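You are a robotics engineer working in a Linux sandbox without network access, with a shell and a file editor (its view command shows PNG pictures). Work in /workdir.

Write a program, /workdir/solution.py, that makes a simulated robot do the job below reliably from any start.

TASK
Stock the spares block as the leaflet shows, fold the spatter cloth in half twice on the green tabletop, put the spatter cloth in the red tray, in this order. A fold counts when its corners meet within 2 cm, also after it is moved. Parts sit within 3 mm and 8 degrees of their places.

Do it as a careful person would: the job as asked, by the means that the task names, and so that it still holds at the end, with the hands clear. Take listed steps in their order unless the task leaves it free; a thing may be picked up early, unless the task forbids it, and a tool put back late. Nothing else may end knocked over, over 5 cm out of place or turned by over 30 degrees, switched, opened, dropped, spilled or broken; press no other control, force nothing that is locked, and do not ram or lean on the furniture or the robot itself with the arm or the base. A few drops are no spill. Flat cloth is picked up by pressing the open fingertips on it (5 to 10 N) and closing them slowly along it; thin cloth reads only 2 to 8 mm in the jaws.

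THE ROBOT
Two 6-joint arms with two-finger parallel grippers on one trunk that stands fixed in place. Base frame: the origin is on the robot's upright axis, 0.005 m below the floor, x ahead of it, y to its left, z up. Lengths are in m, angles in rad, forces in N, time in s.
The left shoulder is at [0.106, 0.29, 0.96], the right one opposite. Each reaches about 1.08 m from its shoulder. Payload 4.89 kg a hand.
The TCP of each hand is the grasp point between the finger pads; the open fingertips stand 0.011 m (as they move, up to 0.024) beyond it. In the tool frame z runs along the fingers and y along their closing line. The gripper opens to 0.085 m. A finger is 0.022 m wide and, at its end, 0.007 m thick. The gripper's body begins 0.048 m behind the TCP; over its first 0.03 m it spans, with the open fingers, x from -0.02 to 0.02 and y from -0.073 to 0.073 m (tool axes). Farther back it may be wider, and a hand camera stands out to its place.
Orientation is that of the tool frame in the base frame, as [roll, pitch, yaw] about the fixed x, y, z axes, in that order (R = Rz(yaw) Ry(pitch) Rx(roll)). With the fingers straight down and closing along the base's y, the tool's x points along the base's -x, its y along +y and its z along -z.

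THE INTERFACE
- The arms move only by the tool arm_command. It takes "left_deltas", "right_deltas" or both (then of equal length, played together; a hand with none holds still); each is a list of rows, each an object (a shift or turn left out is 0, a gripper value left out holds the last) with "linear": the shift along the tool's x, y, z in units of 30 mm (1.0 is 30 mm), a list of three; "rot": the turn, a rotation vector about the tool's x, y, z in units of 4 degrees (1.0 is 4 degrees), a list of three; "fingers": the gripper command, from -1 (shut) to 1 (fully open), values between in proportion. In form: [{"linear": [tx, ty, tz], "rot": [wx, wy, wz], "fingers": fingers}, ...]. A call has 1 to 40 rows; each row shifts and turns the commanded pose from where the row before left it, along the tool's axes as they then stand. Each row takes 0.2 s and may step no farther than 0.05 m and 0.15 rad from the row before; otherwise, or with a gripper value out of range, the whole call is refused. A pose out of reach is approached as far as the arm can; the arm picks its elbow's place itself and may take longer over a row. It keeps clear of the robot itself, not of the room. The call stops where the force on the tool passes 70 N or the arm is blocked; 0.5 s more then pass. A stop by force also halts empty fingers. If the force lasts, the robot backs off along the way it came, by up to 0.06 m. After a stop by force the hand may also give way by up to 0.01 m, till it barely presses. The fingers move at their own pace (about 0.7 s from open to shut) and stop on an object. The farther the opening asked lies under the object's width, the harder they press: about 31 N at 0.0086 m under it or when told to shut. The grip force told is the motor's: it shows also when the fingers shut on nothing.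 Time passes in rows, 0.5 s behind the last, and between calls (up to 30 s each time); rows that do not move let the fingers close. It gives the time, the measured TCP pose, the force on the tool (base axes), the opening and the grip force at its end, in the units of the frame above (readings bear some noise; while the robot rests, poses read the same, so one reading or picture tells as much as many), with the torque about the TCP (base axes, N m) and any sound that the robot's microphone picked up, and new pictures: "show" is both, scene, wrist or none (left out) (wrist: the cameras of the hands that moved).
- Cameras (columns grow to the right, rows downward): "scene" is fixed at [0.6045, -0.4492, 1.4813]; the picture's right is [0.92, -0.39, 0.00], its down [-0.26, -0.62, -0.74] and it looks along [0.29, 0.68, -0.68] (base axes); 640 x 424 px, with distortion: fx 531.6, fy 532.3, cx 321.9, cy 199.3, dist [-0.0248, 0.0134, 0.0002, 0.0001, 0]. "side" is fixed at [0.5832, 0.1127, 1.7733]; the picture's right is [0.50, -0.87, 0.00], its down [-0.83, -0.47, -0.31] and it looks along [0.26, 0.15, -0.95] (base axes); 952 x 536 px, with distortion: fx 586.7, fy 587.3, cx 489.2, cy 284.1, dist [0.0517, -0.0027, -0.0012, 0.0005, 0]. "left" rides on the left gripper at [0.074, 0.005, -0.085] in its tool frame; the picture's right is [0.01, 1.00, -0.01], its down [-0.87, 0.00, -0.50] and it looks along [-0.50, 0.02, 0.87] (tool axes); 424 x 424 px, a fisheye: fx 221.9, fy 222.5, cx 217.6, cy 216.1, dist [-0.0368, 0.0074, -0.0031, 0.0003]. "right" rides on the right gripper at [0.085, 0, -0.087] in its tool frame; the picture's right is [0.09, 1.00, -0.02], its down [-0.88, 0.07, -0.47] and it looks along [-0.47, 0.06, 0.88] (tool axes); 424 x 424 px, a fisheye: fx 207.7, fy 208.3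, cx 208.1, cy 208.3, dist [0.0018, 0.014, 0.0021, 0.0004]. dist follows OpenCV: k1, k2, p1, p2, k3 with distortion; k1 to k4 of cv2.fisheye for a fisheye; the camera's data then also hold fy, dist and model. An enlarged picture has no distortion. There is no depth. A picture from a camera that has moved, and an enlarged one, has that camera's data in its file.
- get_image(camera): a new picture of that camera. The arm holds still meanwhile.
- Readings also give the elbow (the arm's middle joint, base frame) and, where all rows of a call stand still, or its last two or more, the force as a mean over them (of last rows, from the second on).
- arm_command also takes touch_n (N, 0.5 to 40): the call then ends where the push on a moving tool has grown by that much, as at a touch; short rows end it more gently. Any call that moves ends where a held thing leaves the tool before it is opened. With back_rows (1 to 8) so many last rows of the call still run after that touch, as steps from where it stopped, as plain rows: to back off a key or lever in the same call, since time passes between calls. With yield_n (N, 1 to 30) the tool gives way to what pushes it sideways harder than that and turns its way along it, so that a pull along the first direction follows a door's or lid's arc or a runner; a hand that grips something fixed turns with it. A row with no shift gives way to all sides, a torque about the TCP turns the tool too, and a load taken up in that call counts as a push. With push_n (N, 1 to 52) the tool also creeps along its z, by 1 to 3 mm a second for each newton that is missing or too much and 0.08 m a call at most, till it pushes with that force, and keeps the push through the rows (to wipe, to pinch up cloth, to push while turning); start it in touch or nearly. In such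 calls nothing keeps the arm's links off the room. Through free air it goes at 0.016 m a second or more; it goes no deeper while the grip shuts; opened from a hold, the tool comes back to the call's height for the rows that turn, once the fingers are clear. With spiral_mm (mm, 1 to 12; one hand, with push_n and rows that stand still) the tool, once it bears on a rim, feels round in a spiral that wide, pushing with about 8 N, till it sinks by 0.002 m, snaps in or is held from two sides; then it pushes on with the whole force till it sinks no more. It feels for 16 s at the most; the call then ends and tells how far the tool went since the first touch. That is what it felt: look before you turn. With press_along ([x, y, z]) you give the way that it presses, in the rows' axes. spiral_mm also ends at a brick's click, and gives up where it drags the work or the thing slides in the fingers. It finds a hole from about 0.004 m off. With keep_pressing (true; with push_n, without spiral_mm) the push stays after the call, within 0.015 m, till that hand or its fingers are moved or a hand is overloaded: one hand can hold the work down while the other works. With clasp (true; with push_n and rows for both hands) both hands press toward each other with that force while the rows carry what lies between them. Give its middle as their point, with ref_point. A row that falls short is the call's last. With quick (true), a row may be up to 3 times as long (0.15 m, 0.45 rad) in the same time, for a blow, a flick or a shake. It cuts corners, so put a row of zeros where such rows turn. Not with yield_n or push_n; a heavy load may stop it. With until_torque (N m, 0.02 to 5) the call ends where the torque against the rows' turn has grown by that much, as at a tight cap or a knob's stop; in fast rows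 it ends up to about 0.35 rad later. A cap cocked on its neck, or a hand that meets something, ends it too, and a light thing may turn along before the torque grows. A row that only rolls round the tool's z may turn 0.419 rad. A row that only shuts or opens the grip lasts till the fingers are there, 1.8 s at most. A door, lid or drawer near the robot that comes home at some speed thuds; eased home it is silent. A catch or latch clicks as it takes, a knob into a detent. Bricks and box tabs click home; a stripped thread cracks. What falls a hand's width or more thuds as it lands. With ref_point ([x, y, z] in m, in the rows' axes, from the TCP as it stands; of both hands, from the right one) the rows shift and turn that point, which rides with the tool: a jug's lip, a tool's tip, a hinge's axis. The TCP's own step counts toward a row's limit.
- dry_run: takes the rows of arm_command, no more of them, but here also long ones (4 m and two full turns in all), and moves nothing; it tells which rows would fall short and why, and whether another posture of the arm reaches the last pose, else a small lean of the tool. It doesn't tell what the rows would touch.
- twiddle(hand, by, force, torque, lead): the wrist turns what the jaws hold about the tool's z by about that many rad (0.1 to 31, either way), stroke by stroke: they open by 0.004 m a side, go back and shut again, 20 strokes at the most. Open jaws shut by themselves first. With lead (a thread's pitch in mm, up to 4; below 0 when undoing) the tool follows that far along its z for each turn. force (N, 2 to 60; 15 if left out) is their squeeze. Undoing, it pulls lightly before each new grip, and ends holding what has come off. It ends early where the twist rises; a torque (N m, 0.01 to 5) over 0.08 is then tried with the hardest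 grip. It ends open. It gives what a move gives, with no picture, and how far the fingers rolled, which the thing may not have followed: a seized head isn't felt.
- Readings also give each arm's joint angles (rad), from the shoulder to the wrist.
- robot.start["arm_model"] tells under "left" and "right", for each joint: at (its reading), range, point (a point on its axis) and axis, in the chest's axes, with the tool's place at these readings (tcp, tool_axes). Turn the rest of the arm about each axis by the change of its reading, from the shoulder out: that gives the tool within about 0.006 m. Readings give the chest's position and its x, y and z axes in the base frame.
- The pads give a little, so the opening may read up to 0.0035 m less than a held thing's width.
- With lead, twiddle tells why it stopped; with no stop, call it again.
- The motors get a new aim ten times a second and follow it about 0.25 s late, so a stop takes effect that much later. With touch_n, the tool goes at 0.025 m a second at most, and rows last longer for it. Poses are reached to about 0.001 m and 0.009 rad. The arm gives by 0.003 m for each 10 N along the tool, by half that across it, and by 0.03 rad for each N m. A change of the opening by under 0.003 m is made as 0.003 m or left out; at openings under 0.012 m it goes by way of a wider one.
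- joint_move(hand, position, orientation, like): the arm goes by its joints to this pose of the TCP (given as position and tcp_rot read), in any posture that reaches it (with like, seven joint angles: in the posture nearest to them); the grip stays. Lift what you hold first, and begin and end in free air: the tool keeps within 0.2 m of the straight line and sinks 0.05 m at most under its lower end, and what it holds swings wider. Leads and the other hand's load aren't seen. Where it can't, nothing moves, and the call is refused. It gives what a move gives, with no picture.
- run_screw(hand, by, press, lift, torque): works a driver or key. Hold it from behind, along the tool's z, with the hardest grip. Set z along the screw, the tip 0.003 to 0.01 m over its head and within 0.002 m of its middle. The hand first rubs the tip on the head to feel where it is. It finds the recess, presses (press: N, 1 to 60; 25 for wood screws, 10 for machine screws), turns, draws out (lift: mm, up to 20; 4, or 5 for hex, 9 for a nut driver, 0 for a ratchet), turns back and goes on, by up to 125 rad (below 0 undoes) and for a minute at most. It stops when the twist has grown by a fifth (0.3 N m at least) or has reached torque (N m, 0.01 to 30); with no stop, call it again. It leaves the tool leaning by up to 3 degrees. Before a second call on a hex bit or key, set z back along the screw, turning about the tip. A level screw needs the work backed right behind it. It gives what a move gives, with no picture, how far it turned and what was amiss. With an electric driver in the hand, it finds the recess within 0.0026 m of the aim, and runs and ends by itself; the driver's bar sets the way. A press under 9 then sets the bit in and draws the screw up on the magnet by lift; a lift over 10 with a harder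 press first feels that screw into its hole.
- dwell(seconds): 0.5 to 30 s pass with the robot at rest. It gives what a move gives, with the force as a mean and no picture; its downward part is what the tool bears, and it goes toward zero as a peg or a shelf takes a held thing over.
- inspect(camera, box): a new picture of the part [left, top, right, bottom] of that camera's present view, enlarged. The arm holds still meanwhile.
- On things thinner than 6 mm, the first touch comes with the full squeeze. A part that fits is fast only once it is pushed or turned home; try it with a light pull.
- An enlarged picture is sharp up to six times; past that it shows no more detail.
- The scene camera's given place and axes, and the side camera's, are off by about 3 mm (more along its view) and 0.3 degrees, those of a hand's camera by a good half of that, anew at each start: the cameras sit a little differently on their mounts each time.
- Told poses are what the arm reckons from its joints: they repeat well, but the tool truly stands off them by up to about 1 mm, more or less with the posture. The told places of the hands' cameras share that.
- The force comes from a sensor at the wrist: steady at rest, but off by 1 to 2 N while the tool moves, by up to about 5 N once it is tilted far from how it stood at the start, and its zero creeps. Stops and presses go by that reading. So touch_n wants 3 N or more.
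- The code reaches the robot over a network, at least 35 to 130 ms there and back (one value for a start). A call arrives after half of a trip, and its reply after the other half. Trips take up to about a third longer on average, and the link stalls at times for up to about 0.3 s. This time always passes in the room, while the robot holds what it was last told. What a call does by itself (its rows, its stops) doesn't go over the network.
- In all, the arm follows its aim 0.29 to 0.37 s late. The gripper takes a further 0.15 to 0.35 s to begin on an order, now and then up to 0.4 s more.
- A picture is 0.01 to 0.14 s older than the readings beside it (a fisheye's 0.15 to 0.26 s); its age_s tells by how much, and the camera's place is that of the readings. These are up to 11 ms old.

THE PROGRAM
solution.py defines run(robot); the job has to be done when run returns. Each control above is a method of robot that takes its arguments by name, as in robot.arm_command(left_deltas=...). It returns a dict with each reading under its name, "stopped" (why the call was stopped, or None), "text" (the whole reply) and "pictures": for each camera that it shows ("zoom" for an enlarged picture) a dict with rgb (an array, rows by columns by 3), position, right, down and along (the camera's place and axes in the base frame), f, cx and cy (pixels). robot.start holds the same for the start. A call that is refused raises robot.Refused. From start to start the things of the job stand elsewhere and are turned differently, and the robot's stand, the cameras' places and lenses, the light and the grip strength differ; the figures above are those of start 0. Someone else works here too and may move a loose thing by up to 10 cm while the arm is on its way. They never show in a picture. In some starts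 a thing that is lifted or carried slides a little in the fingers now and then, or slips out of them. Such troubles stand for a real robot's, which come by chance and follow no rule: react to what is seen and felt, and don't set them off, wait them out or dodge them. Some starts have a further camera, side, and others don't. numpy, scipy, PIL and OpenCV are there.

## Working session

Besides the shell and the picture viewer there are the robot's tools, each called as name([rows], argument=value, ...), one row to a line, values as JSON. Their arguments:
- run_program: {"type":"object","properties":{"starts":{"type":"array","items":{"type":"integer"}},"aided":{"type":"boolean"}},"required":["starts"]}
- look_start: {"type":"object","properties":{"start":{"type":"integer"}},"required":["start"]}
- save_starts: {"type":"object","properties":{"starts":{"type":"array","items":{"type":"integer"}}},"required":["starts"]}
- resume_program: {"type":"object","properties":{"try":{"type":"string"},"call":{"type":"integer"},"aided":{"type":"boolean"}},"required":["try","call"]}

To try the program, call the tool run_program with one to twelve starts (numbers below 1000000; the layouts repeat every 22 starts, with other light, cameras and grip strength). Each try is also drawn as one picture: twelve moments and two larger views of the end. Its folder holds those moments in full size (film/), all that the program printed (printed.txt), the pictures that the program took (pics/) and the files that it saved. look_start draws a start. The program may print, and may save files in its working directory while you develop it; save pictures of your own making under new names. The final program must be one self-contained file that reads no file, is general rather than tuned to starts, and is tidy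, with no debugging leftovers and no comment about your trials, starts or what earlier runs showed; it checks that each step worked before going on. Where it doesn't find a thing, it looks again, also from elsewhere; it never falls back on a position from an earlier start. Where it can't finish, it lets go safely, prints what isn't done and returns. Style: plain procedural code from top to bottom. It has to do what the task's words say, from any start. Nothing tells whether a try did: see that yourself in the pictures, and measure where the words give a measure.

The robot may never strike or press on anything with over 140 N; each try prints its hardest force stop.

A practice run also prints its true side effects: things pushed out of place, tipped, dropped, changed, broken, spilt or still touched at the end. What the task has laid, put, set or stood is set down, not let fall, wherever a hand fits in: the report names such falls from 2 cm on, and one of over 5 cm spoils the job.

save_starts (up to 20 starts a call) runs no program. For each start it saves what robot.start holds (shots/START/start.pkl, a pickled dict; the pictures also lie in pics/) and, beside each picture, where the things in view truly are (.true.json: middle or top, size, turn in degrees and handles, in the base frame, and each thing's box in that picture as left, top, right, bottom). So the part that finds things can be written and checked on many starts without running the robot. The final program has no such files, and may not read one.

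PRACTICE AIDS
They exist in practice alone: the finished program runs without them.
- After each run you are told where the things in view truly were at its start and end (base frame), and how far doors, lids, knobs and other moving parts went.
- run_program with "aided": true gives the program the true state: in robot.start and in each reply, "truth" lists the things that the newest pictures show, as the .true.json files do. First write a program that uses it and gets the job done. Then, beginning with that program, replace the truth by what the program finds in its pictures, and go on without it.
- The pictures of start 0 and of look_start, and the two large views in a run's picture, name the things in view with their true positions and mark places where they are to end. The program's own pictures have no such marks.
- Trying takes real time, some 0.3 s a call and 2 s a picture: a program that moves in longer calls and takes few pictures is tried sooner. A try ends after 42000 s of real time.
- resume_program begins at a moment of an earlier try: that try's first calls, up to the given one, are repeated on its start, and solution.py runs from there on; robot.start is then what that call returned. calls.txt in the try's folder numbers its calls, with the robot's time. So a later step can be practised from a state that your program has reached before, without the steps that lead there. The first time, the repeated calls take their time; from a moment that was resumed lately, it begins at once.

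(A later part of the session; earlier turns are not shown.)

```bash
cd /workdir && ls && ls src tmp runs && cat src/a_base.py
```

```text
last
pics
runs
shots
solution.py
src
start0
tmp
runs:
003_start0
004_start0
005_start0
006_start16
007_start0
007_start22
007_start44
008_start0
009_start0
010_start16
010_start38
011_start0
011_start22
011_start44
012_start16
012_start38
013_start16
014_start16
015_start16
016_start16
017_start16
018_start0
018_start12
019_start0
020_start0
021_start1
021_start13
021_start17
021_start2
021_start21
021_start3
021_start5
021_start7

src:
a_base.py
c_plan.py
d_see.py
dev.py
x1.py
x10.py
x11.py
x12.py
x2.py
x3.py
x4.py
x5.py
x6.py
x7.py
x8.py
x9.py

tmp:
cols.py
env.py
lay.py
lay2.py
m.png
m2.png
mont.py
mounts.pkl
plantest.py
rec.py
t1.py
t2.py
tri.py
tri2.py
truth.py
import math

import cv2
import numpy as np
from scipy import ndimage
from scipy.optimize import least_squares
from scipy.spatial.transform import Rotation

UP = np.array([0.0, 0.0, 1.0])
HANDS = ("left", "right")
FULL_OPENING = 0.085

# What the program knows at the moment: the robot, its last readings and what it has seen.
S = {}


# ---------------------------------------------------------------- geometry

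def unit(v):
    v = np.asarray(v, float)
    return v / max(np.linalg.norm(v), 1e-12)


def cross(a, b):
    return np.array([a[1] * b[2] - a[2] * b[1], a[2] * b[0] - a[0] * b[2], a[0] * b[1] - a[1] * b[0]])


def heading(angle):
    return np.array([math.cos(angle), math.sin(angle), 0.0])


def bearing(direction):
    return math.atan2(direction[1], direction[0])


def at_height(point, z):
    return np.array([point[0], point[1], z])


def turn(axis, angle):
    return Rotation.from_rotvec(unit(axis) * angle).as_matrix()


def tool_frame(along, closing):
    """Orientation with the fingers along one direction and closing along another."""
    z = unit(along)
    y = unit(closing - z * (closing @ z))
    return np.column_stack([cross(y, z), y, z])


# ---------------------------------------------------------------- the arms

def read_arm(start, hand):
    """Link lengths of an arm, from the model that the robot gives."""
    model = start["arm_model"][hand]
    point, axis = np.array(model["point"]), np.array(model["axis"])
    side = axis[1]
    flat = point - np.outer(point @ side, side)
    tcp = np.array(model["tcp"])
    return {"shoulder": np.array(start["chest position"]) + point[0],
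            "upper": np.linalg.norm(flat[3] - flat[1]),
            "fore": np.linalg.norm(flat[4] - flat[3]),
            "offset": (point[5] - point[0]) @ side,
            "wrist": abs((point[6] - point[5]) @ axis[5]),
            "tool": abs((tcp - point[5]) @ axis[6]),
            "bend": model["range"][4],
            "roll": model["range"][6][1]}


def wrist_axes(hand, p, z):
    """The wrist's middle, the normal of the arm's plane and the axis of the fifth joint."""
    arm = S["arm"][hand]
    middle = p - arm["tool"] * z
    d = middle - arm["shoulder"]
    azimuth = math.atan2(d[1], d[0]) - math.asin(arm["offset"] / max(math.hypot(d[0], d[1]), 0.15))
    side = heading(azimuth + math.pi / 2)
    return middle, side, unit(cross(z, side))


def posture(hand, p, R):
    """How much reach is to spare at a pose, the last joint's angle and the places of the wrist joints."""
    arm = S["arm"][hand]
    middle, side, fifth = wrist_axes(hand, p, R[:, 2])
    second = middle - arm["wrist"] * fifth
    first = second - arm["offset"] * side
    spare = arm["upper"] + arm["fore"] - np.linalg.norm(first - arm["shoulder"])
    roll = math.atan2(fifth @ R[:, 1], -fifth @ R[:, 0])
    return spare, roll, (middle, second, first)


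def rolled(hand, p, z, roll):
    """The orientation with the fingers along z and the last joint at the given angle."""
    fifth = wrist_axes(hand, p, z)[2]
    x = -fifth * math.cos(roll) - cross(z, fifth) * math.sin(roll)
    return np.column_stack([x, cross(z, x), z])


def reaches(hand, p, R, margin=0.012):
    """Whether the arm takes a pose inside its joints' ranges and away from the wrist's singular posture."""
    arm = S["arm"][hand]
    spare, roll, (_, second, first) = posture(hand, p, R)
    side = (second - first) / arm["offset"]
    if not margin < spare < 0.58 or abs(roll) > arm["roll"] - 0.08 or abs(side @ R[:, 2]) > 0.85:
        return False
    span = np.linalg.norm(first - arm["shoulder"])
    bend = (math.acos((first - arm["shoulder"])[2] / span)
            + math.acos((arm["fore"] ** 2 + span ** 2 - arm["upper"] ** 2) / (2 * arm["fore"] * span))
            + math.atan2(R[:, 2] @ cross(side, UP), -R[2, 2]))
    return arm["bend"][0] + 0.1 < bend < arm["bend"][1] - 0.1


def note(reply):
    """Keep the readings of a reply."""
    for hand in HANDS:
        if hand + "_position" in reply:
            S["pose"][hand] = (np.array(reply[hand + "_position"], float),
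                               Rotation.from_euler("xyz", reply[hand + "_tcp_rot"]).as_matrix())
            S["width"][hand] = reply[hand + "_width"]
            S["force"][hand] = np.array(reply[hand + "_ft_force"], float)
    return reply


def between(hand, a, b, count):
    """Poses from a to b; the last joint turns the way that stays inside its range."""
    (p0, R0), (p1, R1) = a, b
    r0, r1 = posture(hand, p0, R0)[1], posture(hand, p1, R1)[1]
    poses = []
    for t in np.arange(1, count + 1) / count:
        p = p0 + t * (p1 - p0)
        poses.append((p, rolled(hand, p, unit((1 - t) * R0[:, 2] + t * R1[:, 2]), r0 + t * (r1 - r0))))
    return poses


def angle_between(R0, R1):
    return math.acos(np.clip((np.trace(R0.T @ R1) - 1) / 2, -1, 1))


def rows_needed(hand, a, b, step, swing):
    count = max(1, math.ceil(np.linalg.norm(b[0] - a[0]) / step),
                math.ceil(abs(posture(hand, *a)[1] - posture(hand, *b)[1])))
    while count < 200:
        poses = [a] + between(hand, a, b, count)
        fastest = max(angle_between(u[1], v[1]) for u, v in zip(poses, poses[1:]))
        if fastest <= swing:
            break
        count = math.ceil(count * fastest / swing)
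    return count


def rows_through(pose, poses, openings):
    rows = []
    for (p0, R0), (p1, R1) in zip([pose] + poses, poses):
        rows.append({"linear": (R0.T @ (p1 - p0) / 0.03).tolist(),
                     "rot": (Rotation.from_matrix(R0.T @ R1).as_rotvec() / math.radians(4)).tolist()})
    for row, opening in zip(rows, openings):
        row["fingers"] = float(np.clip(2 * opening / FULL_OPENING - 1, -1, 1))
    return rows


def send(paths, openings=(), **options):
    """One call through the poses of each hand. The robot's aim is tracked, or read where it has strayed."""
    deltas = {hand + "_deltas": rows_through(S["aim"][hand], poses, openings) for hand, poses in paths.items()}
    reply = note(S["robot"].arm_command(**deltas, **options))
    for hand, poses in paths.items():
        (p, R), (q, Q) = poses[-1], S["pose"][hand]
        if reply["stopped"] or np.linalg.norm(p - q) > 0.0015:
            p = q
        S["aim"][hand] = (p, Q if angle_between(R, Q) > 0.015 else R)
    return reply


def move_together(routes, step=0.04, swing=0.13, opening=None, **options):
    """Lead each hand through its waypoints, in step with the other; gives the last reply."""
    legs = {hand: list(zip([S["aim"][hand]] + route, route)) for hand, route in routes.items()}
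    paths = {hand: [] for hand in routes}
    for ends in zip(*legs.values()):
        count = max(rows_needed(hand, a, b, step, swing) for hand, (a, b) in zip(legs, ends))
        for hand, (a, b) in zip(legs, ends):
            paths[hand] += between(hand, a, b, count)
    for first in range(0, max(len(poses) for poses in paths.values()), 40):
        reply = send({hand: poses[first:first + 40] for hand, poses in paths.items()},
                     [] if opening is None else [opening], **options)
        if reply["stopped"]:
            break
    return reply


def move(hand, route, **options):
    return move_together({hand: route}, **options)


def arrived(hand, pose, within=0.004):
    p, R = S["pose"][hand]
    return np.linalg.norm(p - pose[0]) < within and angle_between(R, pose[1]) < 0.06


def set_fingers(hand, opening):
    send({hand: [S["aim"][hand]]}, [opening])
    return S["width"][hand]


def begin(robot):
    S.clear()
    S.update(robot=robot, pose={}, width={}, force={}, mount={}, green={}, loose=[], seated={}, scale=1.0,
             arm={hand: read_arm(robot.start, hand) for hand in HANDS})
    note(robot.start)
    S["aim"] = dict(S["pose"])
    S["cameras"] = {name: remounted(picture, name) for name, picture in robot.start["pictures"].items()}


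# ---------------------------------------------------------------- the cameras

def camera_axes(picture):
    return np.column_stack([picture["right"], picture["down"], picture["along"]])


def project(picture, points):
    """Pixels of points of the base frame."""
    c = (np.asarray(points, float) - picture["position"]) @ camera_axes(picture)
    depth = np.maximum(c[..., 2], 1e-3)
    x, y = c[..., 0] / depth, c[..., 1] / depth
    k = picture.get("dist")
    if picture.get("model") == "fisheye":
        r = np.maximum(np.hypot(x, y), 1e-9)
        a = np.arctan(r)
        gain = a * (1 + k[0] * a ** 2 + k[1] * a ** 4 + k[2] * a ** 6 + k[3] * a ** 8) / r
        x, y = x * gain, y * gain
    elif k is not None:
        rr = np.minimum(x * x + y * y, 2.0)
        gain = 1 + k[0] * rr + k[1] * rr ** 2 + k[4] * rr ** 3
        x, y = (x * gain + 2 * k[2] * x * y + k[3] * (rr + 2 * x * x),
                y * gain + k[2] * (rr + 2 * y * y) + 2 * k[3] * x * y)
    return np.stack([picture["f"] * x + picture["cx"], picture.get("fy", picture["f"]) * y + picture["cy"]], -1)


def remounted(picture, camera):
    """A picture with its camera's name, the pose of the hand that bears it, and the correction of its mount."""
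    shift, twist = S["mount"].get(camera, (np.zeros(3), np.zeros(3)))
    axes = camera_axes(picture)
    right, down, along = (axes @ Rotation.from_rotvec(twist).as_matrix()).T
    return dict(picture, position=picture["position"] + axes @ shift, right=right, down=down, along=along,
                camera=camera, hands={hand: (S["pose"][hand], S["width"][hand]) for hand in HANDS})


def look(camera):
    return remounted(S["robot"].get_image(camera=camera)["pictures"][camera], camera)


def present_view(camera):
    """The data of a camera as it stands now."""
    if camera not in S["cameras"]:
        S["cameras"][camera] = look(camera)
    picture = S["cameras"][camera]
    if camera not in HANDS:
        return picture
    (p0, R0), (p, R) = picture["hands"][camera][0], S["pose"][camera]
    return dict(picture, position=p + R @ R0.T @ (picture["position"] - p0),
                **{key: R @ R0.T @ picture[key] for key in ("right", "down", "along")})


def zoom(camera, point, radius):
    """An enlarged picture of what lies within the radius of a point."""
    view = present_view(camera)
    ray = unit(point - view["position"])
    a = unit(cross(ray, view["down"]))
    b = cross(ray, a)
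    pixels = project(view, [point + radius * d for d in (a, -a, b, -b)])
    height, width = view["rgb"].shape[:2]
    low = np.clip(pixels.min(0), 0, [width - 20, height - 20])
    high = np.clip(pixels.max(0), low + 20, [width, height])
    box = [int(round(v)) for v in (*low, *high)]
    return remounted(S["robot"].inspect(camera=camera, box=box)["pictures"]["zoom"], camera)
```

```bash
cd /workdir && cat src/c_plan.py
```

```text
# ---------------------------------------------------------------- planning a grip

# The parts from the foot up: the outline as (height, radius), the radius that they rest on when lying,
# the height at which they are gripped from the side and the lowest that the fingers reach when gripped end on.
NOZZLE = {"name": "gas nozzle", "waist": 0.022, "lowest": 0.024, "rest": 0.0088, "opening": 0.032,
          "outline": np.array([(0, 0.0088), (0.038, 0.0088), (0.051, 0.0072)])}
TIP = {"name": "contact tip", "waist": 0.02, "lowest": 0.016, "rest": 0.0059, "opening": 0.026,
       "outline": np.array([(0, 0.0039), (0.012, 0.0039), (0.0121, 0.0068), (0.0275, 0.0068), (0.0276, 0.003),
                            (0.038, 0.003), (0.0443, 0.002)])}
# The block's proportions. All of these are multiplied by the scale that is measured on the block.
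BLOCK_LENGTH, BLOCK_WIDTH, BLOCK_HEIGHT, PEG_TOP, PITCH = 0.165, 0.073, 0.0232, 0.0464, 0.0405
PEG_RADIUS, HOLE_RADIUS, NOZZLE_MOUTH = 0.0038, 0.0044, 0.0058
TRAY_RIM = 0.038
LEAST_SUPPORT = 0.2


def fingertip(opening):
    """How far the fingertips stand beyond the TCP."""
    return float(np.interp(opening, [0.015, 0.03, 0.045, 0.06, 0.085], [0.0241, 0.0235, 0.0217, 0.019, 0.011]))


def lean(direction, angle):
    """The direction of fingers that point down and, by the angle, the given way."""
    return unit(at_height(direction, 0)) * math.sin(angle) - UP * math.cos(angle)


def hand_boxes(opening):
    """One half of the hand as boxes in the tool frame, from the fingertip to the camera: low and high corners."""
    gap, end = opening / 2, fingertip(opening)
    boxes = np.array([(-0.011, 0.011, gap, gap + 0.009, end - 0.012, end),
                      (-0.011, 0.011, gap, gap + 0.012, end - 0.025, end - 0.012),
                      (-0.011, 0.011, gap, gap + 0.016, end - 0.037, end - 0.025),
                      (-0.014, 0.014, gap, gap + 0.024, end - 0.044, end - 0.037),
                      (-0.0195, 0.0195, gap, gap + 0.036, end - 0.056, end - 0.044),
                      (-0.0195, 0.0195, 0.008, 0.062, -0.048, end - 0.056),
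                      (-0.02, 0.02, -0.07, 0.07, -0.075, -0.048),
                      (-0.042, 0.042, -0.05, 0.05, -0.2, -0.075),
                      (-0.062, 0.0, -0.04, 0.04, -0.135, -0.085),
                      (0.04, 0.11, -0.03, 0.03, -0.12, -0.07)])
    return boxes[:, 0::2], boxes[:, 1::2]


def hand_points(opening):
    """Points on the hand behind its pads, in the tool frame."""
    low, high = (corner[3:] for corner in hand_boxes(opening))
    return np.array([(x, y, z) for a, b in zip(low, high) for x in (a[0], b[0]) for y in (-b[1], b[1])
                     for z in np.linspace(a[2], b[2], 3)])


def along_part(part, height):
    return part["foot"] + part["axis"] * height * S["scale"]


def standing(part):
    return part["axis"][2] > 0.7


def on_block(u, v, height):
    """Points given along the block, across it toward the pegs, and above the table."""
    x, y, yaw = S["block"]
    offsets = np.multiply.outer(u, heading(yaw)) + np.multiply.outer(v, heading(yaw + math.pi / 2)) + height * UP
    return np.array([x, y, S["top"]]) + S["scale"] * offsets


def seats(kind, height=BLOCK_HEIGHT):
    """The four places of a kind of part."""
    return on_block((np.arange(4) - 1.5) * PITCH, np.full(4, PITCH / 2 if kind is NOZZLE else -PITCH / 2), height)


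def obstacles(near, without=None):
    """Balls (x, y, z, radius) that fill the known things round a point."""
    balls = []
    for part in S["loose"] + list(S["seated"].values()):
        if part is not without:
            heights, radii = part["kind"]["outline"].T
            balls += [(*along_part(part, h), np.interp(h, heights, radii) * S["scale"])
                      for h in np.linspace(0.004, heights[-1] - 0.004, 7)]
    u, v = np.meshgrid(np.linspace(-0.5, 0.5, 24) * BLOCK_LENGTH, np.linspace(-0.5, 0.5, 11) * BLOCK_WIDTH)
    balls += [(*p, 0.0) for p in on_block(u.ravel(), v.ravel(), BLOCK_HEIGHT)]
    balls += [(*p, PEG_RADIUS) for drop in (0.003, 0.011, 0.019) for p in seats(NOZZLE, PEG_TOP - drop)]
    corners = S["tray"]
    for a, b in zip(corners, np.roll(corners, 1, 0)):
        balls += [(*at_height(p, S["top"] + TRAY_RIM), 0.003) for p in np.linspace(a, b, 28)]
    balls = np.array(balls)
    return balls[np.linalg.norm(balls[:, :2] - near[:2], axis=1) < 0.16]


def clearance(pose, opening, balls):
    """The least distance of the hand from the balls."""
    q = (balls[:, :3] - pose[0]) @ pose[1]
    q[:, 1] = np.abs(q[:, 1])
    low, high = hand_boxes(opening)
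    beyond = np.maximum(low - q[:, None], q[:, None] - high)
    distance = np.linalg.norm(np.maximum(beyond, 0), axis=2) + np.minimum(beyond.max(2), 0)
    return (distance.min(1) - balls[:, 3]).min(initial=0.05)


def room_cost(hand, pose, opening):
    """Infinite where the hand or the wrist would meet the table or what adjoins it; grows beyond the table's ends."""
    p, R = pose
    body = np.vstack([p + hand_points(opening) @ R.T, posture(hand, p, R)[2]])
    radius = np.append(np.zeros(len(body) - 3), [0.065] * 3)
    height, sideways = body[:, 2] - radius - S["top"], body @ S["leftward"]
    outside = np.maximum(sideways - S["ends"][1], S["ends"][0] - sideways) + radius
    over_table = body @ S["inward"] + radius > S["front"] - 0.011
    if np.any((over_table & (height < 0.003)) | ((outside > -0.03) & (height < 0.02))):
        return math.inf
    return 20 * np.max(outside - 0.05, where=height < 0.29, initial=0.0)


def pose_cost(hand, pose, opening, balls):
    """How awkward a pose is: near to things, leaning, wound up, or out over the table's ends."""
    p, R = pose
    if not (reaches(hand, p, R) and reaches(hand, p + 0.09 * UP, R, 0.004)):
        return math.inf
    gap = clearance(pose, opening, balls)
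    return (3 * math.exp(-gap / 0.002) + 0.5 * math.exp(-gap / 0.008) + 1.5 * (1 + R[2, 2])
            + 0.06 * abs(posture(hand, p, R)[1]) + room_cost(hand, pose, opening))


def lengthwise(part, closing):
    return abs(part["axis"] @ closing) > 0.7


def end_on(part, R):
    return standing(part) or R[:, 2] @ part["axis"] < -0.8


def opening_for(part, closing):
    kind = part["kind"]
    return kind["outline"][-1, 0] * S["scale"] + 0.012 if lengthwise(part, closing) else kind["opening"]


def grip_pose(part, closing, tilt):
    """The pose that has a part between the ends of the pads, leaning about the closing line."""
    R = tool_frame(turn(closing, tilt) @ -UP, closing)
    kind, axis = part["kind"], part["axis"]
    length, level = kind["outline"][-1, 0], part["foot"][2] - kind["rest"] * S["scale"]
    end = fingertip(length if lengthwise(part, closing) else 0)
    corners = np.array([R @ [x, 0, end] for x in (-0.011, 0.011)])
    p = along_part(part, length / 2 if lengthwise(part, closing) else kind["waist"]) - (end - 0.007) * R[:, 2]
    if end_on(part, R):
        p += axis * ((along_part(part, kind["lowest"]) - p) @ axis - (corners @ axis).min())
    else:
        p += 0.007 * R[2, 0] * R[:, 0]
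    return (p if standing(part) else at_height(p, level + 0.002 - corners[:, 2].min())), R


def in_hand(part, pose):
    """A part's foot and axis in the tool frame."""
    return (part["foot"] - pose[0]) @ pose[1], part["axis"] @ pose[1]


def standing_pose(held, foot, closing):
    """The pose that stands a held part upright with its foot at a point."""
    R = tool_frame(UP, closing) @ tool_frame(held[1], np.array([0.0, 1.0, 0.0])).T
    return foot - R @ held[0], R


def laying_pose(part, pose, laid):
    """The pose that lays a part, gripped where it lay, in another place."""
    swing = tool_frame(UP, laid["axis"]) @ tool_frame(UP, part["axis"]).T
    return laid["foot"] + swing @ (pose[0] - part["foot"]), swing @ pose[1]


def level_directions(count, first=0.0):
    return [heading(first + angle) for angle in np.arange(count) * 2 * math.pi / count]


def cheapest(options):
    return min((option for option in options if option[0] < math.inf), key=lambda option: option[0], default=None)


def grips(hand, part, tilts):
    """The possible grips (cost, closing line, tilt) of a part, best first."""
    balls = obstacles(part["foot"], part)
    lines = level_directions(24) if standing(part) else level_directions(4, bearing(part["axis"]))
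    options = [(pose_cost(hand, grip_pose(part, closing, tilt), opening_for(part, closing), balls)
                + 1.5 * lengthwise(part, closing), closing, tilt)
               for closing in lines for tilt in sorted({*tilts, *(-t for t in tilts)})]
    return sorted((option for option in options if option[0] < math.inf), key=lambda option: option[0])


def best_seating(hand, kind, held, seat):
    """The cost and the closing line of the best way to stand a held part on its seat, or None."""
    balls = obstacles(seat)
    balls = balls[(np.linalg.norm(balls[:, :2] - seat[:2], axis=1) > 0.005) & (balls[:, 2] > seat[2] + 0.001)]
    return cheapest((pose_cost(hand, standing_pose(held, seat, closing), kind["opening"] - 0.005, balls), closing)
                    for closing in level_directions(24))


def seating_grip(hand, part, seat):
    """The best grip (cost, closing line, tilt) from which a part can be stood on its seat, or None."""
    options, seatings = [], {}
    for cost, closing, tilt in grips(hand, part, (0, 0.2, 0.4, 0.6, 0.75) if standing(part) else (1.2, 1.33, 1.45)):
        pose = grip_pose(part, closing, tilt)
        held = in_hand(part, pose)
        if standing(part) or (end_on(part, pose[1]) and pose[1][:, 2] @ S["inward"] > 0.6):
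            if tilt not in seatings:
                seatings[tilt] = best_seating(hand, part["kind"], held, seat)
            if seatings[tilt]:
                options.append((cost + seatings[tilt][0] + (4 if standing(part) else 12) * (1 + held[1][2]), closing, tilt))
    return cheapest(options)


def lying_part(kind, waist, axis, level, shift=0.0):
    centre = at_height(waist, level + kind["rest"] * S["scale"])
    return {"kind": kind, "foot": centre + axis * (shift - kind["waist"]) * S["scale"], "axis": axis}


def free_places(part, seat):
    """Free spots by the table's front edge as (cost, point), best first."""
    places, level = [], seat @ S["leftward"]
    for side in np.arange(max(level - 0.3, S["ends"][0] + 0.05), min(level + 0.3, S["ends"][1] - 0.05), 0.025):
        for depth in (0.06, 0.03):
            point = S["inward"] * (S["front"] + depth) + S["leftward"] * side
            balls = obstacles(point, part)
            room = min(0.05, (np.linalg.norm(balls[:, :2] - point[:2], axis=1) - balls[:, 3]).min(initial=1),
                       -cv2.pointPolygonTest(np.float32(S["cloth"][:, :2]), tuple(point[:2]), True))
            if room > 0.022:
                places.append((2.6 - 40 * room - 10 * depth + abs(side - level), point))
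    return sorted(places, key=lambda place: place[0])


def staging(hand, part, seat):
    """How to lay a part by the table's edge, top outward, so that it can be gripped end on; failing that, nearer.

    Gives (cost, closing line, tilt, the part as laid) or None.
    """
    firsts = grips(hand, part, (0, 0.25, 0.5, 0.7))[:6]
    everything, options, nearer = S["loose"], [], []
    S["loose"] = [other for other in everything if other is not part]
    for place_cost, point in free_places(part, seat):
        if options and place_cost > cheapest(options)[0] - 1.9:
            break
        balls = obstacles(point)
        for axis in [turn(UP, swing) @ -S["inward"] for swing in (0, 0.3, -0.3)] + [part["axis"]]:
            laid = lying_part(part["kind"], point, axis, S["top"])
            way = cheapest((place_cost + cost + pose_cost(hand, laying_pose(part, grip_pose(part, closing, tilt), laid),
                                                          opening_for(part, closing), balls), closing, tilt, laid)
                           for cost, closing, tilt in firsts)
            if way and axis is part["axis"]:
                nearer.append((way[0] + 10 * np.linalg.norm((point - S["arm"][hand]["shoulder"])[:2]), *way[1:]))
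            elif way and (second := seating_grip(hand, laid, seat)):
                options.append((way[0] + second[0], *way[1:]))
    S["loose"] = everything
    return cheapest(options) or cheapest(nearer)


def next_part(hand, kind):
    """Of the loose parts that are easy to grip, the one nearest to the pegs, where room will get scarce."""
    def urgency(part):
        cost = min([grip[0] for grip in grips(hand, part, (0, 0.3, 0.6))], default=1e6)
        return max(cost, 2.5) + np.linalg.norm(seats(NOZZLE) - part["foot"], axis=1).min()
    return min((part for part in S["loose"] if part["kind"] is kind), key=urgency, default=None)


def route_to(hand, pose, height=0.095):
    """Waypoints up, across and down to a pose, with all of the hand at least so high on the way across."""
    start = S["aim"][hand]
    if np.linalg.norm((pose[0] - start[0])[:2]) < 0.008 and angle_between(start[1], pose[1]) < 0.3:
        return [(at_height(pose[0], max(pose[0][2], start[0][2] - 0.01)), pose[1]), pose]
    body = np.vstack([hand_points(0.03), [0, 0, fingertip(0) + 0.02]])
    level = S["top"] + height - min((body @ R[2]).min() for _, R in [start] + between(hand, start, pose, 12))
    return [(at_height(p, max(p[2], level)), R) for p, R in (start, pose)] + [pose]


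def raised(pose, height):
    return pose[0] + height * UP, pose[1]
```

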